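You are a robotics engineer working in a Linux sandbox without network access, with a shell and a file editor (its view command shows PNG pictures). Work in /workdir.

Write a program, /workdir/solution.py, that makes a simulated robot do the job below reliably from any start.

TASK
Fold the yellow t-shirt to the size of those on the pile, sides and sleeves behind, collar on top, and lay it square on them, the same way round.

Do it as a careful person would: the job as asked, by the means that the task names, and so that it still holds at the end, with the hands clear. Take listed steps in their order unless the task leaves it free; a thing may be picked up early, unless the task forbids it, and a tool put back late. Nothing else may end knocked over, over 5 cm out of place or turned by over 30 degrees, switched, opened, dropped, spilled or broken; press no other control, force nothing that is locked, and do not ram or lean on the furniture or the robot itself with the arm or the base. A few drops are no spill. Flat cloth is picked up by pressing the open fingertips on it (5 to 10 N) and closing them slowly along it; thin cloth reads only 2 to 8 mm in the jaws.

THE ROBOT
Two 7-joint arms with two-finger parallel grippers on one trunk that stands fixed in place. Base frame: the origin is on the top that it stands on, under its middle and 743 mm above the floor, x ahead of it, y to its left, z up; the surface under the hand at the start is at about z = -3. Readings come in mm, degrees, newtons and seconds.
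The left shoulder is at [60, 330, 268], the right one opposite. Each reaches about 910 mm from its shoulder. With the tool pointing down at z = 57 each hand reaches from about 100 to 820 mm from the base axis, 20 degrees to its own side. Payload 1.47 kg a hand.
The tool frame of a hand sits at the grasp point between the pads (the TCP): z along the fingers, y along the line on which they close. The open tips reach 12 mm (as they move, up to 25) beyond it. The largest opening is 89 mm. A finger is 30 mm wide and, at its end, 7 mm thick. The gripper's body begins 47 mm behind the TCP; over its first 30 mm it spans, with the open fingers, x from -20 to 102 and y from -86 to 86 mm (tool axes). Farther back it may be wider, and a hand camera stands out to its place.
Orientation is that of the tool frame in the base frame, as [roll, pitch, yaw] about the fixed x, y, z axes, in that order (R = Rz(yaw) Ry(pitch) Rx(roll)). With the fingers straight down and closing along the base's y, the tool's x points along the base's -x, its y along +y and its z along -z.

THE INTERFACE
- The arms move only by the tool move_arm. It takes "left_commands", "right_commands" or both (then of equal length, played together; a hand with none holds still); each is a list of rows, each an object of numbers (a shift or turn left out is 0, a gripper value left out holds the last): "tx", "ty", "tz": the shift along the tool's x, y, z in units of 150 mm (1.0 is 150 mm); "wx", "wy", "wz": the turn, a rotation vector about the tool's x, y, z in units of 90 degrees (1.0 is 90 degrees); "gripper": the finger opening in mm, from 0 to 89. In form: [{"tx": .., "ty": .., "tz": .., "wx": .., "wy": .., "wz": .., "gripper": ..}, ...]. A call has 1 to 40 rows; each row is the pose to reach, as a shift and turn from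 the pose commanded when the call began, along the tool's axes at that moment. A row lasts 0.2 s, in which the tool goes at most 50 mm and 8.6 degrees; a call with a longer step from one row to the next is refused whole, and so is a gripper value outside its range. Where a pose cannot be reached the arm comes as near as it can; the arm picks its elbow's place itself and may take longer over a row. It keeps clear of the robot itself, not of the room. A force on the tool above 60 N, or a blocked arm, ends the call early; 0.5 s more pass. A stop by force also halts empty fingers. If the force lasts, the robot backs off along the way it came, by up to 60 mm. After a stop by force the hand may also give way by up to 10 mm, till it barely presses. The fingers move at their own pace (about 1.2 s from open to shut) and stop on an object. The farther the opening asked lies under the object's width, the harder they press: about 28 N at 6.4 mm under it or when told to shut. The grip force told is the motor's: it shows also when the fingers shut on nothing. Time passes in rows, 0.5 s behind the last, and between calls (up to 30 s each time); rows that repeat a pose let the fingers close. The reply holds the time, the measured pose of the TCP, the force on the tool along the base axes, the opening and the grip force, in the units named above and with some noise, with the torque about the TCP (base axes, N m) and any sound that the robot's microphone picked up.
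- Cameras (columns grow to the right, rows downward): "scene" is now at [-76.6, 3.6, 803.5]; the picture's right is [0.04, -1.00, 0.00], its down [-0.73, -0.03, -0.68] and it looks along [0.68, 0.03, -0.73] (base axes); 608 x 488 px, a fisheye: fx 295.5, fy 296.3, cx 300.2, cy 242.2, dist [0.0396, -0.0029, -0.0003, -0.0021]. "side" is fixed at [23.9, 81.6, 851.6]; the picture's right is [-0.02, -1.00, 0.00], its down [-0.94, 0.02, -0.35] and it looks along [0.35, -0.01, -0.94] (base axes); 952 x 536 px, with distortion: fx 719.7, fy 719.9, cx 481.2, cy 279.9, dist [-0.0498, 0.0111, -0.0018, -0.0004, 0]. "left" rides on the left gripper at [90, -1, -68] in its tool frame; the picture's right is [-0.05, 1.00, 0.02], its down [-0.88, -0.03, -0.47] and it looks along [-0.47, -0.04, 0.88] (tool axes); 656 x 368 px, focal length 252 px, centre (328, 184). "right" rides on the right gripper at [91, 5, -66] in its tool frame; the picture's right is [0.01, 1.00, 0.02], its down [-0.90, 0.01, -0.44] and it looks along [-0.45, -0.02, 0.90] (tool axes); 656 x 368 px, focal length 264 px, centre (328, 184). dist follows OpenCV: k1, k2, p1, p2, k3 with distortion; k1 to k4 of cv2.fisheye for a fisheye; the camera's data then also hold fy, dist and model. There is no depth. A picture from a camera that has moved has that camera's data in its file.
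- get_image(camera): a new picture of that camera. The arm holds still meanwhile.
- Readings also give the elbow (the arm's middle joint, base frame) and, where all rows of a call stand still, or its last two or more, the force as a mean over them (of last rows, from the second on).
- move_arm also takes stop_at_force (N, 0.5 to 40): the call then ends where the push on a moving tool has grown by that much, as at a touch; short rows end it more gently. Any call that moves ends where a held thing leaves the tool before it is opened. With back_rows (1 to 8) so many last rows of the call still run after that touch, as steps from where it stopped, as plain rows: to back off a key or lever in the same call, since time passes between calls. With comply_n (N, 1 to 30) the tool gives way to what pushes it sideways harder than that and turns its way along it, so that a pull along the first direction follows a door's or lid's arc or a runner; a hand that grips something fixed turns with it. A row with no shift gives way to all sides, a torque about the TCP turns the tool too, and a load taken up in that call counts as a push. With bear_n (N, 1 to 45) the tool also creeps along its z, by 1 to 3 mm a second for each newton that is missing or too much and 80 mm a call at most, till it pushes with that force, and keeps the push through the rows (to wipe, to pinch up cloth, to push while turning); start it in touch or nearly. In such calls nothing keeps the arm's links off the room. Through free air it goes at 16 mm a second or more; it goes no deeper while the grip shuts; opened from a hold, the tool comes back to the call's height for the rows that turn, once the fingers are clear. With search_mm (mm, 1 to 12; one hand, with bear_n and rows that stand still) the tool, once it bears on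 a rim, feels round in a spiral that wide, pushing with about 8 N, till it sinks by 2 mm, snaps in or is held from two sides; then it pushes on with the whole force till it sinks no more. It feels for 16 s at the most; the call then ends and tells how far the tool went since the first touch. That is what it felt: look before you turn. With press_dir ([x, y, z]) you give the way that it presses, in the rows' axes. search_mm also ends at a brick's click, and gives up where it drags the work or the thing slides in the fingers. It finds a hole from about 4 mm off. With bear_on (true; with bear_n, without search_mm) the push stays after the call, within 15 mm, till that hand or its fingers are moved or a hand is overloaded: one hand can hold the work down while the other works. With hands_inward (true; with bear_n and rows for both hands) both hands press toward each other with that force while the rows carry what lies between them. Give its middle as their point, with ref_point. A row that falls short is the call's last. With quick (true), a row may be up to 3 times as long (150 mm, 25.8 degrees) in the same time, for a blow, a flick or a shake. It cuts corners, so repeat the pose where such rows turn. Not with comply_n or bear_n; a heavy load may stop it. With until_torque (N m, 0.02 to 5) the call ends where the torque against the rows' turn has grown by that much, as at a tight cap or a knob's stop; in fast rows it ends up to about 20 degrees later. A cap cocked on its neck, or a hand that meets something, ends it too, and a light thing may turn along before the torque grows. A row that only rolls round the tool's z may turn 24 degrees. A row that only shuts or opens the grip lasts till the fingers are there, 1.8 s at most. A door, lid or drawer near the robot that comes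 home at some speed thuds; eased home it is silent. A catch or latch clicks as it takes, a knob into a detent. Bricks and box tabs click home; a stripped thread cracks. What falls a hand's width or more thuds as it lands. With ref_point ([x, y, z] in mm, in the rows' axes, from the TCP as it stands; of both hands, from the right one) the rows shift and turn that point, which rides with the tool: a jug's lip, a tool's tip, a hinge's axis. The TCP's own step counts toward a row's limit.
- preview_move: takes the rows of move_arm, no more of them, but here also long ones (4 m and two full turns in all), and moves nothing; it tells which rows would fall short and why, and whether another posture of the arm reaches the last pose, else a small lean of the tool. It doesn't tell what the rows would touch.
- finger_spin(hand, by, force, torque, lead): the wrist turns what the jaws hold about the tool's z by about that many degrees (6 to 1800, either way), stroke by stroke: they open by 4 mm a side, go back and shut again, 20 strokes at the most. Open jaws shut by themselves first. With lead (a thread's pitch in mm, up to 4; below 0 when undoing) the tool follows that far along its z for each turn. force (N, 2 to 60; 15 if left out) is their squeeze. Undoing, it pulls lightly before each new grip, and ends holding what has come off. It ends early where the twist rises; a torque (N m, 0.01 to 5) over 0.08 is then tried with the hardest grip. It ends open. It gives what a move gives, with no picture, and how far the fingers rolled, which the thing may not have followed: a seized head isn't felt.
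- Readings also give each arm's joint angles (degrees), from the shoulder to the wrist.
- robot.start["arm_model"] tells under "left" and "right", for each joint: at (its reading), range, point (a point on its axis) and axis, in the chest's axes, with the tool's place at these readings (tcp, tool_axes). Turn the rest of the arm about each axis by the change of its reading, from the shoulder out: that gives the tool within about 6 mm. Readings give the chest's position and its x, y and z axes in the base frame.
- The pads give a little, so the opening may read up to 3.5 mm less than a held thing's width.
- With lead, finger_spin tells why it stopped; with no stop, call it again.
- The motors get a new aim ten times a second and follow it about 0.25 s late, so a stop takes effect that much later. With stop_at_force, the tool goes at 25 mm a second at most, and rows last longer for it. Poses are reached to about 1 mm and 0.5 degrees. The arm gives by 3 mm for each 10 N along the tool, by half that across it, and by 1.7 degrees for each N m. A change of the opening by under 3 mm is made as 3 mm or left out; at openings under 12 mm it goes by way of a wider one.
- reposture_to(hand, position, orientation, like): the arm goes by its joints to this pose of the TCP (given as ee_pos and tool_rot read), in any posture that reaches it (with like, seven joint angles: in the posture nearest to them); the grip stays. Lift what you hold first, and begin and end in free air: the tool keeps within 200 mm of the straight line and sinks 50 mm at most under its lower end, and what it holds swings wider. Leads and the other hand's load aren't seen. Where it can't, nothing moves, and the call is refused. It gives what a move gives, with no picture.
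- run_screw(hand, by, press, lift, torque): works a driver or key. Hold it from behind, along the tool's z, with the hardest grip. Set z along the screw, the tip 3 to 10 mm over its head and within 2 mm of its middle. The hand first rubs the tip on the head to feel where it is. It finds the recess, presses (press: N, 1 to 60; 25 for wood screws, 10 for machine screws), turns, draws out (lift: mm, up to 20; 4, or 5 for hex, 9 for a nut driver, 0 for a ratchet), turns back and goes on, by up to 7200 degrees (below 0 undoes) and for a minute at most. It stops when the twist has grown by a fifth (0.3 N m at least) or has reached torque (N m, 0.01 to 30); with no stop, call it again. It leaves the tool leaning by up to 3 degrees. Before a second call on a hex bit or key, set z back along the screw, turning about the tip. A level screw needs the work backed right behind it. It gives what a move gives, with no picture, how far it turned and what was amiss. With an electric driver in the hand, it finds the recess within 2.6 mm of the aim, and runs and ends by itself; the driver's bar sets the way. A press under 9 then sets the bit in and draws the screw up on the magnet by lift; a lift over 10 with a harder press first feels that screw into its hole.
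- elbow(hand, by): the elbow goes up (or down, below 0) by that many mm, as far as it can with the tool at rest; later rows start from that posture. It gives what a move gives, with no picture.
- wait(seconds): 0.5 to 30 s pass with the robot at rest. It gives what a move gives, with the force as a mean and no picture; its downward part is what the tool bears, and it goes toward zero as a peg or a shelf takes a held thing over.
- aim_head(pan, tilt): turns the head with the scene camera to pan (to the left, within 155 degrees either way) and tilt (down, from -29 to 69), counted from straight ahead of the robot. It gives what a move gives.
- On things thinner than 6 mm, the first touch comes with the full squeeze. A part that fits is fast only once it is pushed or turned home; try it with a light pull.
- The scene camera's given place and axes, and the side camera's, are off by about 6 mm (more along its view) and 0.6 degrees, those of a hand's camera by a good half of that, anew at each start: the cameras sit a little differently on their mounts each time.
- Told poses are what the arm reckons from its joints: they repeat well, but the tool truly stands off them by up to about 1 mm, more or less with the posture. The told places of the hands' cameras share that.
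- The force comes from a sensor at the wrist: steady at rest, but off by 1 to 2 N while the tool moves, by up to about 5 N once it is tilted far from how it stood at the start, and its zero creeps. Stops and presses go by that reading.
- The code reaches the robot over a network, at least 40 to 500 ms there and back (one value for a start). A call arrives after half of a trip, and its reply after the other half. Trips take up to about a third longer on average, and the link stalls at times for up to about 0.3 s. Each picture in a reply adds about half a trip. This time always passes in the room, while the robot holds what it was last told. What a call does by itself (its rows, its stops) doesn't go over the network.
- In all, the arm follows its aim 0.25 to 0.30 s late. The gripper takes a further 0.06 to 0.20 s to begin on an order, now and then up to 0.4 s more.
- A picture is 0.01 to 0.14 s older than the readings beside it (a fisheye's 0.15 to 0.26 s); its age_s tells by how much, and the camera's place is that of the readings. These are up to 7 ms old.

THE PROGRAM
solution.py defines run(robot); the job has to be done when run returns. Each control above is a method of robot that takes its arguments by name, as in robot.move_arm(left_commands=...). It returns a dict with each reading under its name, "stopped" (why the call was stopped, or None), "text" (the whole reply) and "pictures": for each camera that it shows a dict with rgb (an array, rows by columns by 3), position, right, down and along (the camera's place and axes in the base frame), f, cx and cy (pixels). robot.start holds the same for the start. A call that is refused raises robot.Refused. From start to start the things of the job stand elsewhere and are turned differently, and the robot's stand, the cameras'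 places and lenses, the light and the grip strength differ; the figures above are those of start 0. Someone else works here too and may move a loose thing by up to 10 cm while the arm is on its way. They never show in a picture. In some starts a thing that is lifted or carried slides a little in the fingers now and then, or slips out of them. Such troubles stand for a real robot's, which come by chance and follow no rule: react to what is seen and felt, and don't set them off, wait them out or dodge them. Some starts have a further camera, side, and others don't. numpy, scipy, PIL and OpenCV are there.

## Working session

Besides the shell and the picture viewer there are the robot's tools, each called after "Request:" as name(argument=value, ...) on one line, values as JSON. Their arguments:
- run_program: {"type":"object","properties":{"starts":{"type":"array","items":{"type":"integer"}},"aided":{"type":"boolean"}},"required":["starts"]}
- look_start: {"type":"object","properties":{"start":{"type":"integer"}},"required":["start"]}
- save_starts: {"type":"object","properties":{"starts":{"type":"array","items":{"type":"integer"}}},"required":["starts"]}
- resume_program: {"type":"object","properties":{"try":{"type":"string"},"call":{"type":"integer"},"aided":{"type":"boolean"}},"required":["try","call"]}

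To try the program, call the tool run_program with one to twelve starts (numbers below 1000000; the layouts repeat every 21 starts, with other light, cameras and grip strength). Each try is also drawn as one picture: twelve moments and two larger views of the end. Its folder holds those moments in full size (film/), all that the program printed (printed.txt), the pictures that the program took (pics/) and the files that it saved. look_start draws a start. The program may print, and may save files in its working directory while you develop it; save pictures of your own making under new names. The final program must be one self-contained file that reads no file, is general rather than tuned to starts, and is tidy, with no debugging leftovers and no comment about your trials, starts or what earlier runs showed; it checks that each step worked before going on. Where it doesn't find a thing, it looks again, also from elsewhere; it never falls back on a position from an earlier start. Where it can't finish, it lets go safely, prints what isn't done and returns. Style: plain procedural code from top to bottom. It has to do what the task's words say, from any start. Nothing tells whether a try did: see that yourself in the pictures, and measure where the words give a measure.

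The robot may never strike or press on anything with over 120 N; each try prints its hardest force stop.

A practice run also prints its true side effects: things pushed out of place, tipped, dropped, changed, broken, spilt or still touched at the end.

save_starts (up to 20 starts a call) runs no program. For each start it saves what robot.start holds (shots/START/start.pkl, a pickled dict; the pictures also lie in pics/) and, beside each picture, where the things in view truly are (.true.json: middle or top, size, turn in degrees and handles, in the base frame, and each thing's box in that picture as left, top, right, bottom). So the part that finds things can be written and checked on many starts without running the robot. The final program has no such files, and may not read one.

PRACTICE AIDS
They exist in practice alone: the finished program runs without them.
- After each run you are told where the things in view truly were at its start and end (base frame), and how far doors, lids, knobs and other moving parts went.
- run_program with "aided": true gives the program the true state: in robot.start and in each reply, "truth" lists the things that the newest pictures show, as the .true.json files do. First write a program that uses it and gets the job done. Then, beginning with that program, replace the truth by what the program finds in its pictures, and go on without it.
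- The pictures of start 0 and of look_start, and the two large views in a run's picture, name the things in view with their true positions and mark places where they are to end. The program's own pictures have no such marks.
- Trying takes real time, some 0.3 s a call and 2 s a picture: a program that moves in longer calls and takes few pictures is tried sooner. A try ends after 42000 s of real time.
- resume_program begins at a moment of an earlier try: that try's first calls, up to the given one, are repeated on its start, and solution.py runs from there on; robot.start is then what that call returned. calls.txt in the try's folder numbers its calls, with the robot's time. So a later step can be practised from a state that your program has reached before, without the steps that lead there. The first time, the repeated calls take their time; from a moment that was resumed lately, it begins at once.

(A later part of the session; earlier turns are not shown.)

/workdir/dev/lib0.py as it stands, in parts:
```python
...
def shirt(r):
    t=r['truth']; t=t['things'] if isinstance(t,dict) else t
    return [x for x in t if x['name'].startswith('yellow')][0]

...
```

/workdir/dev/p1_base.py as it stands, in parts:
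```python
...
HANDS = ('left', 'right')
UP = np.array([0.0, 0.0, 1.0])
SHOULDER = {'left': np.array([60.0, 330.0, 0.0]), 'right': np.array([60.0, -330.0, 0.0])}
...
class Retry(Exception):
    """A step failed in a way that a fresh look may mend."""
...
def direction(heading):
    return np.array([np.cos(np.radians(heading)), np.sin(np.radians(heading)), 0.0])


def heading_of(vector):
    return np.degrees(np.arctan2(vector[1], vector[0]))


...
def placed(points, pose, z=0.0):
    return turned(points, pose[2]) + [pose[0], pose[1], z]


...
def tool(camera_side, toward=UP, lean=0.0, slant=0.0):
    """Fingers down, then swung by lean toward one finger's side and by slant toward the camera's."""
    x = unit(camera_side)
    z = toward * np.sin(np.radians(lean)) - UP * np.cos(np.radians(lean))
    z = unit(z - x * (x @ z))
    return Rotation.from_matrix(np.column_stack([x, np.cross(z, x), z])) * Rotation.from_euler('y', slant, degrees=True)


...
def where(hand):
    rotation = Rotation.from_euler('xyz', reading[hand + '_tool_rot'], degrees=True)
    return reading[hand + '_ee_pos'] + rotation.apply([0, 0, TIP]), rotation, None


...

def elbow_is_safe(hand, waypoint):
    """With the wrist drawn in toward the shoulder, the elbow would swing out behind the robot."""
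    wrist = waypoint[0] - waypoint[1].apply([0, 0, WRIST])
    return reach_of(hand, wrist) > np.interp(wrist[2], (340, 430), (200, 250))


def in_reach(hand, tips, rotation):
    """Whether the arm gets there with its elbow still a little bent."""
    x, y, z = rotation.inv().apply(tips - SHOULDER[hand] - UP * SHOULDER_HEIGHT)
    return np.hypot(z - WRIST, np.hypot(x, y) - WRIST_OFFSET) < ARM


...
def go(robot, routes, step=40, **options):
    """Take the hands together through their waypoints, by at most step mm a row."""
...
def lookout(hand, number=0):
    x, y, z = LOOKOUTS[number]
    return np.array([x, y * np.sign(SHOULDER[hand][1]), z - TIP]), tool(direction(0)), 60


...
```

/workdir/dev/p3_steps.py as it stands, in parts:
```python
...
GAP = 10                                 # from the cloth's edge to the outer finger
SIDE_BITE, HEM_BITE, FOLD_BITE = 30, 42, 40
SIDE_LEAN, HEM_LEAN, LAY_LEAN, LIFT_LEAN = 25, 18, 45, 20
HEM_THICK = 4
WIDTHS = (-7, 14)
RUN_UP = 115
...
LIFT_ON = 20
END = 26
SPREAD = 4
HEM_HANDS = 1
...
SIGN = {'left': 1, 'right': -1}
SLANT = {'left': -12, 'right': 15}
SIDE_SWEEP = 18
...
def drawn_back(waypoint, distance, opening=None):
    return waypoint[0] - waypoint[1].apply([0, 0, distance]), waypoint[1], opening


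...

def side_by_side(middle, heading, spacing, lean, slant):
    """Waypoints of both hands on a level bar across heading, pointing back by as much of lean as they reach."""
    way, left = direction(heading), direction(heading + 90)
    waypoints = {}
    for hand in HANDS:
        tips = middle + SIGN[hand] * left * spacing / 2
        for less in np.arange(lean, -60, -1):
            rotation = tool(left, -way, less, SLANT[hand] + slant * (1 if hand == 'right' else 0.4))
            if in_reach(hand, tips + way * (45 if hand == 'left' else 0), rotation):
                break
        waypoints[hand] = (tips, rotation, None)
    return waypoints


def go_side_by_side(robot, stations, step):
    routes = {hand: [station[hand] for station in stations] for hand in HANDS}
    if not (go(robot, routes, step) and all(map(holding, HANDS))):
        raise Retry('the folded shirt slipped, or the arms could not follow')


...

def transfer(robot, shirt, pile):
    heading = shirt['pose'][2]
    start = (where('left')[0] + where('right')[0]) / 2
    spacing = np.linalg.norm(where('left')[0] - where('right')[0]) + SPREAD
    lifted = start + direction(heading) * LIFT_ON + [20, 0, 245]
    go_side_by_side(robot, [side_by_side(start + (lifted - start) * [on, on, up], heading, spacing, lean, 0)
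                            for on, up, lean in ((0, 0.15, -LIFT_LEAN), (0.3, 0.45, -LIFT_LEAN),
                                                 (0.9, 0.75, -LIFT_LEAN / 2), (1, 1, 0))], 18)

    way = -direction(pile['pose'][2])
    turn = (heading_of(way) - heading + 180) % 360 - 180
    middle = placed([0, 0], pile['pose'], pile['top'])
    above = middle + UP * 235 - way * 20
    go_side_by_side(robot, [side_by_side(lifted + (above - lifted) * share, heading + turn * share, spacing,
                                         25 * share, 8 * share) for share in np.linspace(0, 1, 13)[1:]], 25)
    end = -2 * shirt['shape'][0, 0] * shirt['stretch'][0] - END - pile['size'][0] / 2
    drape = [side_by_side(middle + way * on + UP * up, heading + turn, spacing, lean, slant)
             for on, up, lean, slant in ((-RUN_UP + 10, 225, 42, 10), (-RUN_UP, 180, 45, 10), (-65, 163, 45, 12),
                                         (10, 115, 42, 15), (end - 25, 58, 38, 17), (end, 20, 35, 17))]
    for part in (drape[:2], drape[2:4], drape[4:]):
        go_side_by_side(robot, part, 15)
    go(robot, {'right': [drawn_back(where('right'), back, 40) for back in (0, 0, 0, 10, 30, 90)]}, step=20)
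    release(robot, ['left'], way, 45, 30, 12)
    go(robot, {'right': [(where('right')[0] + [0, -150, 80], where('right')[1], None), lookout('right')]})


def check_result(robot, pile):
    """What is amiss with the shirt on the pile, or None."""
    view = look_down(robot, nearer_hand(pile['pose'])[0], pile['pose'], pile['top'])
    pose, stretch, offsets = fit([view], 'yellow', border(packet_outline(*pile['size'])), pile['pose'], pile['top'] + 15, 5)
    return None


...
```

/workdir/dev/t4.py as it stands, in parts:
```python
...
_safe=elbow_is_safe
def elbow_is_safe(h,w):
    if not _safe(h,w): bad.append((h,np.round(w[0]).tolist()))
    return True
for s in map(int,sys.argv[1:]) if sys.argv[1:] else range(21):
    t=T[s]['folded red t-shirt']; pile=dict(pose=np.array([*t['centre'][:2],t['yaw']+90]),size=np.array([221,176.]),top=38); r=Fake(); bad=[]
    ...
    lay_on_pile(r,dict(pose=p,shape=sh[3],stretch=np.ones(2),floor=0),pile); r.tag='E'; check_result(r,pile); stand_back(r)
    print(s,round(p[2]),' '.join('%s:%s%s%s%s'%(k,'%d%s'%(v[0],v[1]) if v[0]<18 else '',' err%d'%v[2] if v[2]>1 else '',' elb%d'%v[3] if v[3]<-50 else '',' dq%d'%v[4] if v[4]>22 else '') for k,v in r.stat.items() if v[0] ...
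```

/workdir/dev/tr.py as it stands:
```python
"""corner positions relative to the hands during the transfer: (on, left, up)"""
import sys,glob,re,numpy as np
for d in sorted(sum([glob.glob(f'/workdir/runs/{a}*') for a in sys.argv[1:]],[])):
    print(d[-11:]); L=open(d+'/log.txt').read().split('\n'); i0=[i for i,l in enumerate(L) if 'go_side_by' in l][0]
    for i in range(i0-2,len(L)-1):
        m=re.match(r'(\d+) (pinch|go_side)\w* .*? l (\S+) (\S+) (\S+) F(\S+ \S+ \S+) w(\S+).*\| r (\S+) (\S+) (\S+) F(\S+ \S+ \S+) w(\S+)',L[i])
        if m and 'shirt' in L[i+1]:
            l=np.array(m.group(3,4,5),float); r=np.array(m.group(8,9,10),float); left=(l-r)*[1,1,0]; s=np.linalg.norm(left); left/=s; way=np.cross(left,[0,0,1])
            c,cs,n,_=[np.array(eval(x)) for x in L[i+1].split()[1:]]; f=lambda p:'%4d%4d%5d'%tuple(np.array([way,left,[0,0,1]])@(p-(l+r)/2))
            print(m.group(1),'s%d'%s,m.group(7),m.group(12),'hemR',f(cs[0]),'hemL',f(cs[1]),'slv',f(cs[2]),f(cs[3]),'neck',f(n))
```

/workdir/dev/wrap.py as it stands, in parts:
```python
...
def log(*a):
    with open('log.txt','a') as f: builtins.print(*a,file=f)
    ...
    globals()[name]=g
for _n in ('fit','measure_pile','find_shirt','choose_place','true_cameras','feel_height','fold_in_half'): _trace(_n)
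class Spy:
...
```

View /workdir/dev/m2.png

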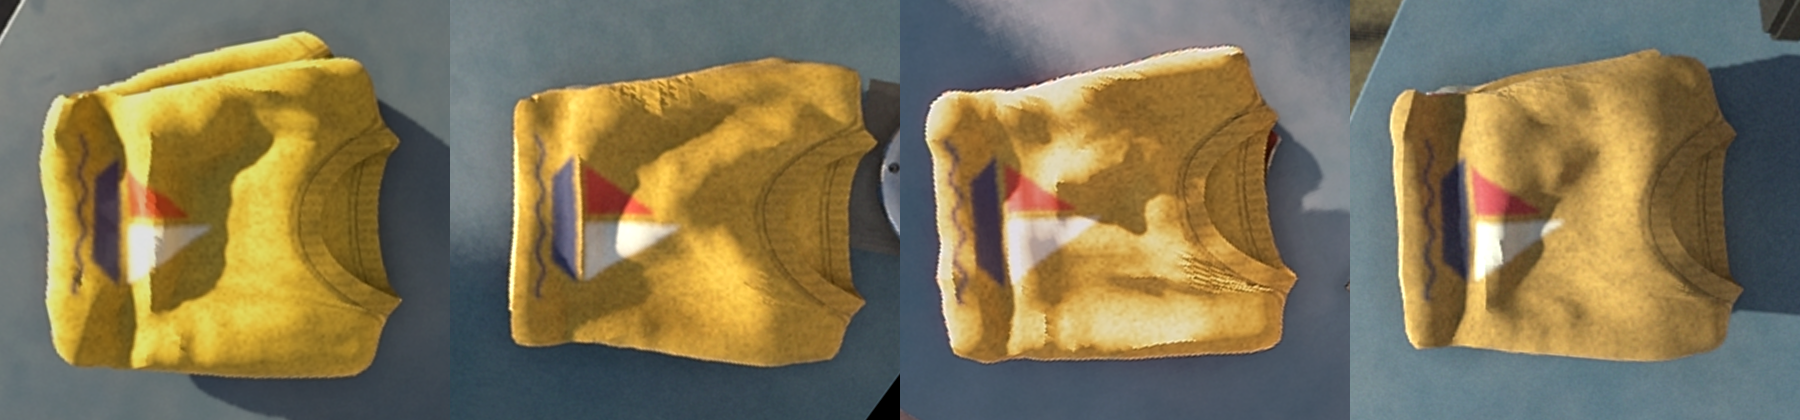

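```bash
cd /workdir/dev; python3 - <<'E'
s=open('p3_steps.py').read()
a=s.index('def side_by_side('); b=s.index('def go_side_by_side(')
s=s[:a]+'''def side_by_side(middle, heading, spacing, lean):
    """Waypoints of both hands on a level bar across heading, their fingers pointing back by up to lean.

    They lean alike as far as the arms allow, since a twisted fold swings the halves apart.
    """
    way, left = direction(heading), direction(heading + 90)
    waypoints = {}
    for hand in ('right', 'left'):
        tips = middle + SIGN[hand] * left * spacing / 2
        for lean in sorted(range(-60, 61), key=lambda other, wanted=lean: abs(other - wanted)):
            waypoints[hand] = (tips, tool(left, -way, lean, SLANT[hand]), None)
            if in_reach(hand, waypoints[hand]) and elbow_is_safe(hand, waypoints[hand], 12):
                break
        else:
            raise Retry('the pile is out of the reach of both hands')
    return waypoints


'''+s[b:]
a=s.index('def transfer('); b=s.index('def check_result(')
s=s[:a]+'''def transfer(robot, shirt, pile):
    heading = shirt['pose'][2]
    start = (where('left')[0] + where('right')[0]) / 2
    spacing = np.linalg.norm(where('left')[0] - where('right')[0]) + SPREAD
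    lifted = start + direction(heading) * LIFT_ON + [35, 0, 225]
    go_side_by_side(robot, [side_by_side(start + (lifted - start) * [on, on, up], heading, spacing, lean)
                            for on, up, lean in ((0, 0.15, -LIFT_LEAN), (0.1, 0.45, -LIFT_LEAN),
                                                 (0.6, 0.8, -LIFT_LEAN / 2), (1, 1, 0))], 18)

    way = -direction(pile['pose'][2])
    turn = (heading_of(way) - heading + 180) % 360 - 180
    middle = placed([0, 0], pile['pose'], pile['top'])
    above = middle + UP * 222 - way * 40
    go_side_by_side(robot, [side_by_side(lifted + (above - lifted) * [share, share, min(2 * share, 1)], heading + turn * share, spacing,
                                         30 * share) for share in np.linspace(0, 1, 13)[1:]], 27)
    end = -2 * shirt['shape'][0, 0] * shirt['stretch'][0] - END - pile['size'][0] / 2
    drape = [side_by_side(middle + way * on + UP * up, heading + turn, spacing, lean)
             for on, up, lean in ((-RUN_UP + 10, 218, 42), (-RUN_UP, 180, 45), (-65, 163, 42),
                                  (10, 115, 38), (end - 25, 58, 35), (end, 20, 35))]
    for part in (drape[:2], drape[2:4], drape[4:]):
        go_side_by_side(robot, part, 15)
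    go(robot, {hand: [drawn_back((where(hand)[0] + way * on, where(hand)[1]), back, 36)
                      for on, back in ((0, 0), (0, 0), (3, 2), (8, 10), (14, 30), (14, 90))] for hand in HANDS}, step=22)
    go(robot, {'right': [(where('right')[0] + [0, -150, 80], where('right')[1], None), lookout('right')]})
    return end, shirt['stretch'] * np.ptp(shirt['shape'], axis=0), spacing, [np.degrees(np.arcsin(-w[1].apply([0, 0, 1]) @ way)) for w in drape[-1].values()]


'''+s[b:]
s=s.replace("WIDTHS = (-7, 14)","WIDTHS = (-8, 6)").replace("SPREAD = 4","SPREAD = 0").replace("END = 26","END = 30").replace("{'left': -12, 'right': 15}","{'left': -6, 'right': 21}").replace("= 30, 42, 40","= 30, 42, 42")
open('p3_steps.py','w').write(s)
s=open('p1_base.py').read()
s=s.replace("def elbow_is_safe(hand, waypoint):","def elbow_is_safe(hand, waypoint, margin=0):").replace("(340, 430), (200, 250))","(340, 430), (200, 250)) + margin")
s=s.replace("def in_reach(hand, tips, rotation):","def in_reach(hand, waypoint):").replace("rotation.inv().apply(tips - SHOULDER[hand] - UP","waypoint[1].inv().apply(waypoint[0] - SHOULDER[hand] - UP")
open('p1_base.py','w').write(s)
s=open('wrap.py').read().replace("'feel_height','fold_in_half')","'feel_height','fold_in_half','transfer')"); open('wrap.py','w').write(s)
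E
python3 t4.py
```

```text
Traceback (most recent call last):
  File "/workdir/dev/t4.py", line 35, in <module>
    lay_on_pile(r,dict(pose=p,shape=sh[3],stretch=np.ones(2),floor=0),pile); r.tag='E'; check_result(r,pile); stand_back(r)
    ~~~~~~~~~~~^^^^^^^^^^^^^^^^^^^^^^^^^^^^^^^^^^^^^^^^^^^^^^^^^^^^^^^^^^^^
  File "/workdir/dev/p3_steps.py", line 341, in lay_on_pile
    transfer(robot, shirt, pile)
    ~~~~~~~~^^^^^^^^^^^^^^^^^^^^
  File "/workdir/dev/p3_steps.py", line 349, in transfer
    go_side_by_side(robot, [side_by_side(start + (lifted - start) * [on, on, up], heading, spacing, lean)
                            ~~~~~~~~~~~~^^^^^^^^^^^^^^^^^^^^^^^^^^^^^^^^^^^^^^^^^^^^^^^^^^^^^^^^^^^^^^^^^
  File "/workdir/dev/p3_steps.py", line 317, in side_by_side
    if in_reach(hand, waypoints[hand]) and elbow_is_safe(hand, waypoints[hand], 12):
                                           ~~~~~~~~~~~~~^^^^^^^^^^^^^^^^^^^^^^^^^^^
TypeError: elbow_is_safe() takes 2 positional arguments but 3 were given
```

```bash
cd /workdir/dev; python3 - <<'E'
s=open('t4.py').read()
s=s.replace("def elbow_is_safe(h,w):\n","def elbow_is_safe(h,w,m=0):\n    if m: return _safe(h,w,m)\n")
s=s.replace("for s in map","_sbs=side_by_side\ndef side_by_side(m,h,*a):\n    r=_sbs(m,h,*a); leans.append('%d/%d'%tuple(round(np.degrees(np.arctan2(-w[1].apply([0,0,1])@direction(h),-w[1].apply([0,0,1])[2]))) for w in r.values())); return r\nfor s in map").replace("bad=[]","bad=[]; leans=[]").replace(",bad[:2])",",bad[:2],*leans[2:5],'|',*leans[-7:])").replace("v[3]<-50","v[3]<-85")
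open('t4.py','w').write(s)
E
python3 t4.py
```

```text
0 -83  [] -10/-10 0/0 2/2 | 3/3 20/20 27/27 16/16 2/2 -7/-7 -12/-12
1 -103 Ltransfer365: err5 [] -10/-10 0/-3 2/2 | 30/30 42/42 45/45 42/42 37/37 27/27 21/21
2 -61 Ltransfer349: dq23 Ltransfer367: dq27 [] -10/-10 0/0 2/2 | 30/30 42/42 45/45 42/42 38/38 34/34 28/28
3 -80 Ltransfer357: elb-100 Ltransfer364: elb-100 Ltransfer365: elb-116 Elook_dow126: elb-115 [('left', [303.0, 551.0, 118.0]), ('left', [294.0, 546.0, 135.0])] -10/-10 0/0 2/2 | -10/7 5/21 10/23 0/12 -14/-5 -24/-24 -31/-31
4 -97  [] -10/-10 0/-4 2/2 | 30/30 42/42 45/45 42/42 38/38 35/35 35/35
5 -76  [] -10/-10 0/-1 2/2 | 15/15 33/33 41/41 27/27 12/12 4/4 -1/-1
6 -92  [] -10/-10 0/0 2/2 | 30/30 42/42 45/45 42/42 38/38 35/35 35/35
7 -97 Ltransfer365: err1 Ltransfer367: dq27 [] -10/-10 0/0 2/2 | 30/30 42/42 45/45 42/42 36/36 26/26 20/20
8 -70  [] -10/-10 0/0 2/2 | 12/12 31/31 40/40 26/26 11/11 3/3 -2/-2
9 -89  [] -10/-10 0/0 2/2 | -1/-1 15/15 23/23 12/12 -2/-2 -10/-10 -16/-16
10 -103 Ltransfer365: err7 [] -10/-10 0/-2 2/2 | 30/30 42/42 45/45 42/42 34/34 25/25 19/19
11 -76  [] -10/-10 0/0 2/2 | 19/19 38/38 45/45 31/31 15/15 7/7 2/2
12 -82  [] -10/-10 0/0 2/2 | 25/25 42/42 45/45 42/42 25/25 16/16 11/11
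13 -98 Ltransfer367: dq25 [] -10/-10 0/-3 2/2 | 30/30 42/42 45/45 42/42 34/34 24/24 19/19
14 -77  [] -10/-10 0/0 2/2 | 30/30 42/42 45/45 42/42 32/32 22/22 17/17
15 -73  [] -10/-10 0/0 2/2 | 22/22 42/42 45/45 38/38 20/20 12/12 7/7
16 -100 Ltransfer357: elb-94 Ltransfer364: elb-93 [] -10/-10 0/-8 2/2 | 10/13 27/28 34/34 22/22 7/7 -1/-1 -6/-6
17 -82 Ltransfer357: elb-89 Ltransfer364: elb-89 [] -10/-10 0/-4 2/2 | -5/2 9/16 15/18 5/7 -9/-9 -18/-18 -25/-25
18 -98 Elook_dow126: dq25 [] -10/-10 0/-5 2/2 | 30/30 42/42 45/45 42/42 38/38 35/35 35/35
19 -92  [] -10/-10 0/-5 2/2 | -4/-4 10/10 16/16 6/6 -8/-8 -17/-17 -23/-23
20 -79  [] -10/-10 0/0 2/2 | 30/30 42/42 45/45 42/42 38/38 35/35 35/35
```

```bash
cd /workdir/dev; python3 - <<'E'
s=open('p3_steps.py').read()
s=s.replace("UP * 222 - way * 40","UP * 222 - way * 70").replace("30 * share) for","36 * share) for")
s=s.replace("(-65, 163, 42),","(-65, 163, 38),").replace("(10, 115, 38), (end - 25, 58, 35), (end, 20, 35)","(10, 115, 28), (end - 25, 58, 20), (end, 20, 15)")
s=s.replace(", (14, 30), (14, 90))]",", (18, 34))]")
s=s.replace("""    go(robot, {'right': [(where('right')[0] + [0, -150, 80], where('right')[1], None), lookout('right')]})
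""","""    go(robot, {'left': [(where('left')[0] + way * 30 + UP * 110, tool(np.cross(UP, way)), None)] * 2,
               'right': [(where('right')[0] + [0, -100, 100], where('right')[1], None), lookout('right')]})
""").replace("elbow_is_safe(hand, waypoints[hand], 12)","elbow_is_safe(hand, waypoints[hand], 15)")
open('p3_steps.py','w').write(s)
E
python3 t4.py | sed 's/\[\].*//' | awk 'NF>2'; cat > tw.py <<'E'
def tweak(robot):
    k=int(robot.start['pictures']['scene']['cx']*10)
    v=dict(FOLD_BITE=(40,46)[k%2])
    globals().update(v); log('tweak',k,v)
E
cat p1_base.py p2_vision.py p3_steps.py wrap.py tw.py > ../solution.py
```

```text
2 -61 Ltransfer349: dq23 
3 -80 Ltransfer357: elb-100 Ltransfer364: elb-99 
16 -100 Ltransfer357: elb-89 Ltransfer364: elb-88 
17 -82 Ltransfer357: elb-87 Ltransfer364: elb-89 
```

Request:
run_program(starts=[66,70,80,82,84,85,86,87,88,89,92,93], aided=true)

```text
start 66: the program ran to its end; ended at 183 s after 92 calls; force stops 0; side effects: none; picture: runs/017_start66/film.png
truly, at the start (base frame, mm): yellow t-shirt middle [279.0, 13.0, 0.0], its own corners (two of the hem, then the upper outer ends) [[73.0, 211.0, 0.0], [401.0, 271.0, 0.0], [547.0, -54.0, 1.0], [51.0, -145.0, 1.0]], the middle of its top edge [315.0, -186.0, 0.0], 100% lying open; folded red t-shirt middle [306.0, 454.0, 29.0], turned 129.0 degrees; folded grey t-shirt middle [302.0, 448.0, 8.0], turned 127.0 degrees; shallow box middle [339.0, -473.0, 28.0], turned 90.0 degrees
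truly, at the end (base frame, mm): yellow t-shirt middle [321.0, 476.0, 54.0], its own corners (two of the hem, then the upper outer ends) [[285.0, 376.0, 45.0], [223.0, 463.0, 49.0], [329.0, 400.0, 64.0], [241.0, 492.0, 56.0]], the middle of its top edge [225.0, 405.0, 41.0], 27% lying open; folded red t-shirt middle [307.0, 454.0, 29.0], turned 129.0 degrees; shallow box middle [339.0, -473.0, 28.0], turned 90.0 degrees; folded grey t-shirt middle [302.0, 448.0, 8.0], turned 127.0 degrees

start 70: the program ran to its end; ended at 174 s after 91 calls; force stops 0; side effects: none; picture: runs/017_start70/film.png
truly, at the start (base frame, mm): yellow t-shirt middle [323.0, -20.0, 2.0], its own corners (two of the hem, then the upper outer ends) [[145.0, 204.0, 1.0], [478.0, 219.0, 2.0], [580.0, -123.0, 2.0], [76.0, -146.0, 2.0]], the middle of its top edge [332.0, -223.0, 1.0], 100% lying open; shallow box middle [351.0, -418.0, 29.0], turned 71.0 degrees; folded red t-shirt middle [267.0, 391.0, 30.0], turned 100.0 degrees; folded grey t-shirt middle [255.0, 382.0, 9.0], turned 97.0 degrees
truly, at the end (base frame, mm): yellow t-shirt middle [274.0, 393.0, 55.0], its own corners (two of the hem, then the upper outer ends) [[187.0, 332.0, 51.0], [185.0, 415.0, 48.0], [248.0, 340.0, 64.0], [209.0, 434.0, 59.0]], the middle of its top edge [160.0, 373.0, 43.0], 27% lying open; shallow box middle [351.0, -418.0, 29.0], turned 71.0 degrees; folded red t-shirt middle [267.0, 391.0, 30.0], turned 100.0 degrees; folded grey t-shirt middle [255.0, 382.0, 9.0], turned 97.0 degrees

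start 80: the program ran to its end; ended at 213 s after 91 calls; force stops 0; side effects: none; picture: runs/017_start80/film.png
truly, at the start (base frame, mm): yellow t-shirt middle [328.0, -70.0, -4.0], its own corners (two of the hem, then the upper outer ends) [[169.0, 167.0, -5.0], [502.0, 156.0, -4.0], [577.0, -193.0, -4.0], [72.0, -177.0, -4.0]], the middle of its top edge [322.0, -273.0, -5.0], 100% lying open; folded red t-shirt middle [366.0, 409.0, 25.0], turned 125.0 degrees; folded grey t-shirt middle [361.0, 404.0, 4.0], turned 123.0 degrees; shallow box middle [361.0, -454.0, 24.0], turned 120.0 degrees
truly, at the end (base frame, mm): yellow t-shirt middle [384.0, 428.0, 48.0], its own corners (two of the hem, then the upper outer ends) [[333.0, 326.0, 43.0], [277.0, 405.0, 42.0], [400.0, 369.0, 59.0], [314.0, 444.0, 45.0]], the middle of its top edge [294.0, 361.0, 37.0], 27% lying open; folded red t-shirt middle [366.0, 409.0, 25.0], turned 125.0 degrees; folded grey t-shirt middle [361.0, 404.0, 4.0], turned 123.0 degrees; shallow box middle [361.0, -454.0, 24.0], turned 120.0 degrees

start 82: the program ran to its end; ended at 188 s after 93 calls; force stops 0; side effects: none; picture: runs/017_start82/film.png
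truly, at the start (base frame, mm): yellow t-shirt middle [280.0, -68.0, -1.0], its own corners (two of the hem, then the upper outer ends) [[84.0, 139.0, -2.0], [414.0, 184.0, -1.0], [545.0, -148.0, 0.0], [45.0, -215.0, 0.0]], the middle of its top edge [307.0, -269.0, -2.0], 100% lying open; folded red t-shirt middle [416.0, 399.0, 28.0], turned 115.0 degrees; shallow box middle [330.0, -453.0, 27.0], turned 41.0 degrees; folded grey t-shirt middle [409.0, 392.0, 7.0], turned 112.0 degrees
truly, at the end (base frame, mm): yellow t-shirt middle [436.0, 410.0, 53.0], its own corners (two of the hem, then the upper outer ends) [[360.0, 329.0, 43.0], [323.0, 443.0, 47.0], [434.0, 341.0, 56.0], [379.0, 463.0, 55.0]], the middle of its top edge [333.0, 356.0, 40.0], 26% lying open; folded red t-shirt middle [414.0, 399.0, 28.0], turned 114.0 degrees; folded grey t-shirt middle [406.0, 391.0, 7.0], turned 111.0 degrees; shallow box middle [330.0, -453.0, 27.0], turned 41.0 degrees

start 84: the program ran to its end; ended at 210 s after 94 calls; force stops 0; side effects: none; picture: runs/017_start84/film.png
truly, at the start (base frame, mm): yellow t-shirt middle [273.0, 17.0, -1.0], its own corners (two of the hem, then the upper outer ends) [[81.0, 227.0, -2.0], [411.0, 267.0, -1.0], [537.0, -67.0, -1.0], [36.0, -126.0, 0.0]], the middle of its top edge [297.0, -184.0, -2.0], 100% lying open; folded red t-shirt middle [411.0, 396.0, 28.0], turned 103.0 degrees; folded grey t-shirt middle [401.0, 384.0, 7.0], turned 100.0 degrees; shallow box middle [323.0, -403.0, 27.0], turned 136.0 degrees
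truly, at the end (base frame, mm): yellow t-shirt middle [429.0, 403.0, 52.0], its own corners (two of the hem, then the upper outer ends) [[343.0, 341.0, 47.0], [319.0, 429.0, 46.0], [400.0, 340.0, 60.0], [364.0, 438.0, 53.0]], the middle of its top edge [319.0, 385.0, 41.0], 25% lying open; folded red t-shirt middle [414.0, 398.0, 28.0], turned 102.0 degrees; folded grey t-shirt middle [401.0, 384.0, 7.0], turned 100.0 degrees; shallow box middle [323.0, -403.0, 27.0], turned 136.0 degrees

start 85: the program ran to its end; ended at 186 s after 91 calls; force stops 0; side effects: none; picture: runs/017_start85/film.png
truly, at the start (base frame, mm): yellow t-shirt middle [294.0, -56.0, -6.0], its own corners (two of the hem, then the upper outer ends) [[141.0, 185.0, -7.0], [473.0, 166.0, -6.0], [539.0, -185.0, -6.0], [35.0, -155.0, -6.0]], the middle of its top edge [282.0, -258.0, -7.0], 100% lying open; folded red t-shirt middle [400.0, 322.0, 23.0], turned 91.0 degrees; folded grey t-shirt middle [388.0, 317.0, 2.0], turned 89.0 degrees; shallow box middle [294.0, -457.0, 22.0], turned 39.0 degrees
truly, at the end (base frame, mm): yellow t-shirt middle [407.0, 328.0, 47.0], its own corners (two of the hem, then the upper outer ends) [[316.0, 282.0, 39.0], [314.0, 357.0, 46.0], [379.0, 281.0, 54.0], [371.0, 395.0, 47.0]], the middle of its top edge [298.0, 322.0, 34.0], 25% lying open; folded red t-shirt middle [410.0, 322.0, 23.0], turned 92.0 degrees; folded grey t-shirt middle [389.0, 317.0, 2.0], turned 89.0 degrees; shallow box middle [294.0, -457.0, 22.0], turned 39.0 degrees

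start 86: the program ran to its end; ended at 194 s after 92 calls; force stops 0; side effects: none; picture: runs/017_start86/film.png
truly, at the start (base frame, mm): yellow t-shirt middle [266.0, -44.0, -3.0], its own corners (two of the hem, then the upper outer ends) [[34.0, 122.0, -3.0], [350.0, 228.0, -3.0], [541.0, -73.0, -2.0], [63.0, -233.0, -2.0]], the middle of its top edge [330.0, -236.0, -3.0], 100% lying open; folded red t-shirt middle [276.0, 415.0, 26.0], turned 90.0 degrees; folded grey t-shirt middle [266.0, 413.0, 5.0], turned 87.0 degrees
truly, at the end (base frame, mm): yellow t-shirt middle [301.0, 422.0, 50.0], its own corners (two of the hem, then the upper outer ends) [[193.0, 384.0, 42.0], [195.0, 459.0, 45.0], [279.0, 363.0, 59.0], [270.0, 489.0, 54.0]], the middle of its top edge [192.0, 413.0, 41.0], 25% lying open; folded red t-shirt middle [276.0, 415.0, 26.0], turned 90.0 degrees; folded grey t-shirt middle [266.0, 413.0, 5.0], turned 87.0 degrees; shallow box middle [323.0, -478.0, 25.0], turned 99.0 degrees

start 87: the program ran to its end; ended at 179 s after 93 calls; force stops 0; side effects: none; picture: runs/017_start87/film.png
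truly, at the start (base frame, mm): yellow t-shirt middle [279.0, 13.0, 0.0], its own corners (two of the hem, then the upper outer ends) [[73.0, 211.0, 0.0], [401.0, 271.0, 0.0], [547.0, -54.0, 1.0], [51.0, -145.0, 1.0]], the middle of its top edge [315.0, -186.0, 0.0], 100% lying open; folded red t-shirt middle [306.0, 454.0, 29.0], turned 129.0 degrees; folded grey t-shirt middle [302.0, 448.0, 8.0], turned 127.0 degrees; shallow box middle [339.0, -472.0, 28.0], turned 90.0 degrees
truly, at the end (base frame, mm): yellow t-shirt middle [317.0, 467.0, 53.0], its own corners (two of the hem, then the upper outer ends) [[273.0, 365.0, 44.0], [228.0, 427.0, 46.0], [322.0, 393.0, 58.0], [249.0, 499.0, 51.0]], the middle of its top edge [232.0, 397.0, 41.0], 25% lying open; folded red t-shirt middle [306.0, 454.0, 29.0], turned 129.0 degrees; shallow box middle [339.0, -472.0, 28.0], turned 90.0 degrees; folded grey t-shirt middle [302.0, 448.0, 8.0], turned 127.0 degrees

start 88: the program ran to its end; ended at 195 s after 91 calls; force stops 0; side effects: none; picture: runs/017_start88/film.png
truly, at the start (base frame, mm): yellow t-shirt middle [279.0, -59.0, -6.0], its own corners (two of the hem, then the upper outer ends) [[101.0, 164.0, -6.0], [434.0, 181.0, -6.0], [537.0, -161.0, -5.0], [33.0, -186.0, -5.0]], the middle of its top edge [289.0, -261.0, -6.0], 100% lying open; folded red t-shirt middle [289.0, 400.0, 23.0], turned 86.0 degrees; folded grey t-shirt middle [278.0, 403.0, 2.0], turned 83.0 degrees; shallow box middle [322.0, -472.0, 22.0], turned 45.0 degrees
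truly, at the end (base frame, mm): yellow t-shirt middle [294.0, 405.0, 47.0], its own corners (two of the hem, then the upper outer ends) [[199.0, 373.0, 35.0], [210.0, 447.0, 41.0], [246.0, 365.0, 56.0], [246.0, 465.0, 55.0]], the middle of its top edge [182.0, 420.0, 35.0], 25% lying open; folded red t-shirt middle [289.0, 400.0, 23.0], turned 86.0 degrees; folded grey t-shirt middle [278.0, 403.0, 2.0], turned 83.0 degrees; shallow box middle [322.0, -472.0, 22.0], turned 45.0 degrees

start 89: the program ran to its end; ended at 195 s after 91 calls; force stops 0; side effects: none; picture: runs/017_start89/film.png
truly, at the start (base frame, mm): yellow t-shirt middle [276.0, -64.0, -5.0], its own corners (two of the hem, then the upper outer ends) [[93.0, 155.0, -5.0], [425.0, 180.0, -5.0], [536.0, -159.0, -4.0], [33.0, -196.0, -4.0]], the middle of its top edge [291.0, -266.0, -5.0], 100% lying open; shallow box middle [321.0, -473.0, 23.0], turned 50.0 degrees; folded red t-shirt middle [292.0, 389.0, 24.0], turned 116.0 degrees; folded grey t-shirt middle [284.0, 381.0, 3.0], turned 114.0 degrees
truly, at the end (base frame, mm): yellow t-shirt middle [297.0, 392.0, 47.0], its own corners (two of the hem, then the upper outer ends) [[231.0, 310.0, 41.0], [185.0, 402.0, 39.0], [287.0, 326.0, 54.0], [225.0, 416.0, 46.0]], the middle of its top edge [197.0, 338.0, 36.0], 27% lying open; folded red t-shirt middle [292.0, 389.0, 24.0], turned 116.0 degrees; folded grey t-shirt middle [284.0, 381.0, 3.0], turned 114.0 degrees; shallow box middle [321.0, -473.0, 23.0], turned 50.0 degrees

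start 92: the program ran to its end; ended at 184 s after 91 calls; force stops 0; side effects: none; picture: runs/017_start92/film.png
truly, at the start (base frame, mm): yellow t-shirt middle [314.0, -21.0, 0.0], its own corners (two of the hem, then the upper outer ends) [[111.0, 180.0, 0.0], [439.0, 235.0, 0.0], [581.0, -93.0, 1.0], [84.0, -176.0, 1.0]], the middle of its top edge [347.0, -221.0, 0.0], 100% lying open; folded red t-shirt middle [354.0, 407.0, 29.0], turned 101.0 degrees; folded grey t-shirt middle [343.0, 395.0, 8.0], turned 98.0 degrees
truly, at the end (base frame, mm): yellow t-shirt middle [364.0, 416.0, 53.0], its own corners (two of the hem, then the upper outer ends) [[269.0, 348.0, 44.0], [263.0, 437.0, 49.0], [341.0, 353.0, 59.0], [310.0, 473.0, 55.0]], the middle of its top edge [254.0, 396.0, 41.0], 26% lying open; folded red t-shirt middle [354.0, 407.0, 29.0], turned 101.0 degrees; folded grey t-shirt middle [343.0, 395.0, 8.0], turned 98.0 degrees; shallow box middle [291.0, -496.0, 28.0], turned 99.0 degrees

start 93: the program ran to its end; ended at 180 s after 91 calls; force stops 0; side effects: none; picture: runs/017_start93/film.png
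truly, at the start (base frame, mm): yellow t-shirt middle [316.0, 33.0, 2.0], its own corners (two of the hem, then the upper outer ends) [[146.0, 262.0, 1.0], [479.0, 267.0, 2.0], [570.0, -78.0, 2.0], [66.0, -86.0, 2.0]], the middle of its top edge [320.0, -170.0, 1.0], 100% lying open; folded red t-shirt middle [417.0, 418.0, 31.0], turned 98.0 degrees; folded grey t-shirt middle [408.0, 413.0, 9.0], turned 95.0 degrees; shallow box middle [342.0, -441.0, 29.0], turned 106.0 degrees
truly, at the end (base frame, mm): yellow t-shirt middle [450.0, 423.0, 56.0], its own corners (two of the hem, then the upper outer ends) [[354.0, 374.0, 50.0], [345.0, 449.0, 53.0], [437.0, 356.0, 57.0], [414.0, 500.0, 59.0]], the middle of its top edge [335.0, 402.0, 44.0], 25% lying open; folded red t-shirt middle [428.0, 417.0, 31.0], turned 99.0 degrees; folded grey t-shirt middle [408.0, 413.0, 9.0], turned 95.0 degrees; shallow box middle [342.0, -441.0, 29.0], turned 106.0 degrees
```

```bash
cd /workdir/dev; python3 show.py 017; grep -E "!!|STOP|REF|Error" ../runs/017*/log.txt | grep -v feel_height | cut -c1-300; for d in ../runs/017*; do echo ${d: -2} $(grep -hE "^tweak|> transfer" $d/log.txt | cut -d' ' -f3-) $(grep -oE " e-[0-9]+" $d/log.txt | sort -t- -k2 -n | tail -1); done; python3 tr.py 017 | awk '/start/{n=0;print;next}{n++; if(n==1||n==3||n==6)print}' | cut -c4-56
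```

```text
66 fold -135 collar 106 v -102..78 size 241x180 fill 0.77 turn 0 H10/50/90/99 [18 30 38 44] sd 7.6
70 fold -117 collar 120 v -95..93 size 237x188 fill 0.89 turn -1 H10/50/90/99 [24 30 36 40] sd 5.5
80 fold -132 collar 101 v -100..96 size 233x196 fill 0.86 turn 0 H10/50/90/99 [22 30 36 58] sd 7.2
82 fold -127 collar 97 v -101..89 size 224x190 fill 0.84 turn -3 H10/50/90/99 [16 24 34 38] sd 8.2
84 fold -124 collar 102 v -101..90 size 226x191 fill 0.87 turn 2 H10/50/90/99 [18 28 36 50] sd 7.9
85 fold -110 collar 120 v -101..83 size 230x184 fill 0.91 turn 0 H10/50/90/99 [30 34 38 42] sd 3.7
86 fold -128 collar 94 v -93..85 size 222x178 fill 0.77 turn -3 H10/50/90/99 [14 24 28 36] sd 5.5
87 fold -113 collar 111 v -92..92 size 224x184 fill 0.86 turn -4 H10/50/90/99 [22 28 32 36] sd 5.6
88 fold -111 collar 121 v -99..85 size 232x184 fill 0.89 turn 2 H10/50/90/99 [26 32 40 46] sd 5.7
89 fold -116 collar 126 v -100..107 size 242x207 fill 0.85 turn -3 H10/50/90/99 [30 38 44 46] sd 5.6
92 fold -118 collar 111 v -98..85 size 229x183 fill 0.88 turn -1 H10/50/90/99 [20 26 32 34] sd 5.1
93 fold -135 collar 102 v -95..84 size 237x179 fill 0.89 turn -3 H10/50/90/99 [24 34 40 44] sd 6.5
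66 {'FOLD_BITE': 46} > transfer in lay_on_pile [84.8, [227.5, 187.2], 139.5, [-32.4, -29.8]] e-106
70 {'FOLD_BITE': 40} > transfer in lay_on_pile [87.5, [228.2, 175.0], 138.4, [14.0, 14.9]] e-55
80 {'FOLD_BITE': 40} > transfer in lay_on_pile [83.3, [224.3, 176.6], 134.1, [-25.1, -26.8]] e-111
82 {'FOLD_BITE': 40} > transfer in lay_on_pile [81.8, [221.4, 178.6], 131.6, [-24.2, -25.8]] e-70
84 {'FOLD_BITE': 40} > transfer in lay_on_pile [84.7, [223.9, 183.5], 142.0, [-13.1, -13.9]] e-25
85 {'FOLD_BITE': 40} > transfer in lay_on_pile [82.9, [225.1, 180.8], 140.1, [14.0, 14.9]] e-52
86 {'FOLD_BITE': 46} > transfer in lay_on_pile [85.3, [224.8, 179.3], 138.5, [14.0, 14.9]] e-50
87 {'FOLD_BITE': 40} > transfer in lay_on_pile [76.2, [217.5, 172.0], 139.1, [-28.7, -28.8]] e-111
88 {'FOLD_BITE': 40} > transfer in lay_on_pile [80.6, [221.7, 173.7], 136.6, [14.0, 14.9]] e-48
89 {'FOLD_BITE': 40} > transfer in lay_on_pile [85.3, [228.8, 188.5], 139.2, [-1.867, -1.989]] e-105
92 {'FOLD_BITE': 40} > transfer in lay_on_pile [79.7, [219.8, 175.7], 135.8, [-2.8, -3.0]] e-39
93 {'FOLD_BITE': 40} > transfer in lay_on_pile [86.9, [227.3, 183.5], 133.7, [-17.7, -18.9]] e-30
_start66
s150 7.6 7.6 hemR  172 -14  -25 hemL  147  29  -24 sl
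s149 7.3 5.9 hemR   23 -38 -204 hemL    9  55 -191 sl
s151 7.3 5.3 hemR -135 -46  -32 hemL -126  61  -27 sl
_start70
s149 7.9 7.2 hemR  175 -17  -25 hemL  153   7  -26 sl
s149 7.2 5.2 hemR  -17 -42 -211 hemL  -14  38 -197 sl
s150 6.8 5.2 hemR -178 -41  -29 hemL -166  40  -34 sl
_start80
s145 8.4 8.0 hemR  178 -13  -27 hemL  146  13  -27 sl
s145 7.2 6.0 hemR   18 -31 -213 hemL    9  52 -202 sl
s145 7.2 5.2 hemR -147 -43  -33 hemL -145  54  -32 sl
_start82
s142 7.2 7.2 hemR  179  -8  -29 hemL  154  51  -18 sl
s141 6.8 6.1 hemR   26 -25 -213 hemL   20  57 -197 sl
s142 6.8 5.8 hemR -142 -39  -34 hemL -131  79  -29 sl
_start84
s153 7.1 6.4 hemR  179 -18  -26 hemL  178  34  -26 sl
s152 6.9 5.3 hemR   17 -40 -212 hemL    6  48 -212 sl
s153 6.9 5.3 hemR -153 -36  -34 hemL -156  55  -33 sl
_start85
s151 8.8 8.0 hemR  168  -1  -25 hemL  162  19  -26 sl
s151 7.1 6.4 hemR   -7 -21 -208 hemL  -11  38 -199 sl
s151 7.1 6.4 hemR -169 -34  -36 hemL -168  40  -28 sl
_start86
s149 7.7 8.3 hemR  176 -10  -28 hemL  157  32  -25 sl
s150 7.0 6.7 hemR   -1 -22 -206 hemL   -8  52 -193 sl
s150 7.0 6.7 hemR -173 -28  -38 hemL -170  46  -33 sl
_start87
s149 8.4 8.4 hemR  170 -11  -25 hemL  164  19  -19 sl
s150 7.2 6.7 hemR   15 -27 -210 hemL   10  30 -202 sl
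s150 7.2 6.4 hemR -147 -46  -37 hemL -140  31  -34 sl
_start88
s148 7.4 7.4 hemR  171   1  -25 hemL  127  59  -21 sl
s146 7.0 6.2 hemR    0 -22 -212 hemL  -12  44 -195 sl
s148 6.6 6.2 hemR -171 -27  -40 hemL -164  47  -34 sl
_start89
s151 7.6 7.1 hemR  177 -19  -26 hemL  179  30  -21 sl
s150 6.7 6.1 hemR    0 -32 -214 hemL    7  53 -216 sl
s149 6.7 5.2 hemR -170 -40  -35 hemL -170  62  -37 sl
_start92
s147 7.6 7.1 hemR  175 -11  -26 hemL  159  32  -25 sl
s146 6.7 6.3 hemR    7 -28 -214 hemL   -1  43 -201 sl
s146 6.7 6.3 hemR -170 -39  -38 hemL -158  49  -31 sl
_start93
s144 8.0 7.7 hemR  178 -18  -27 hemL  171  37  -26 sl
s144 7.0 6.4 hemR   32 -19 -208 hemL   15  43 -203 sl
s145 6.7 6.1 hemR -141 -32  -34 hemL -140  42  -30 sl
```

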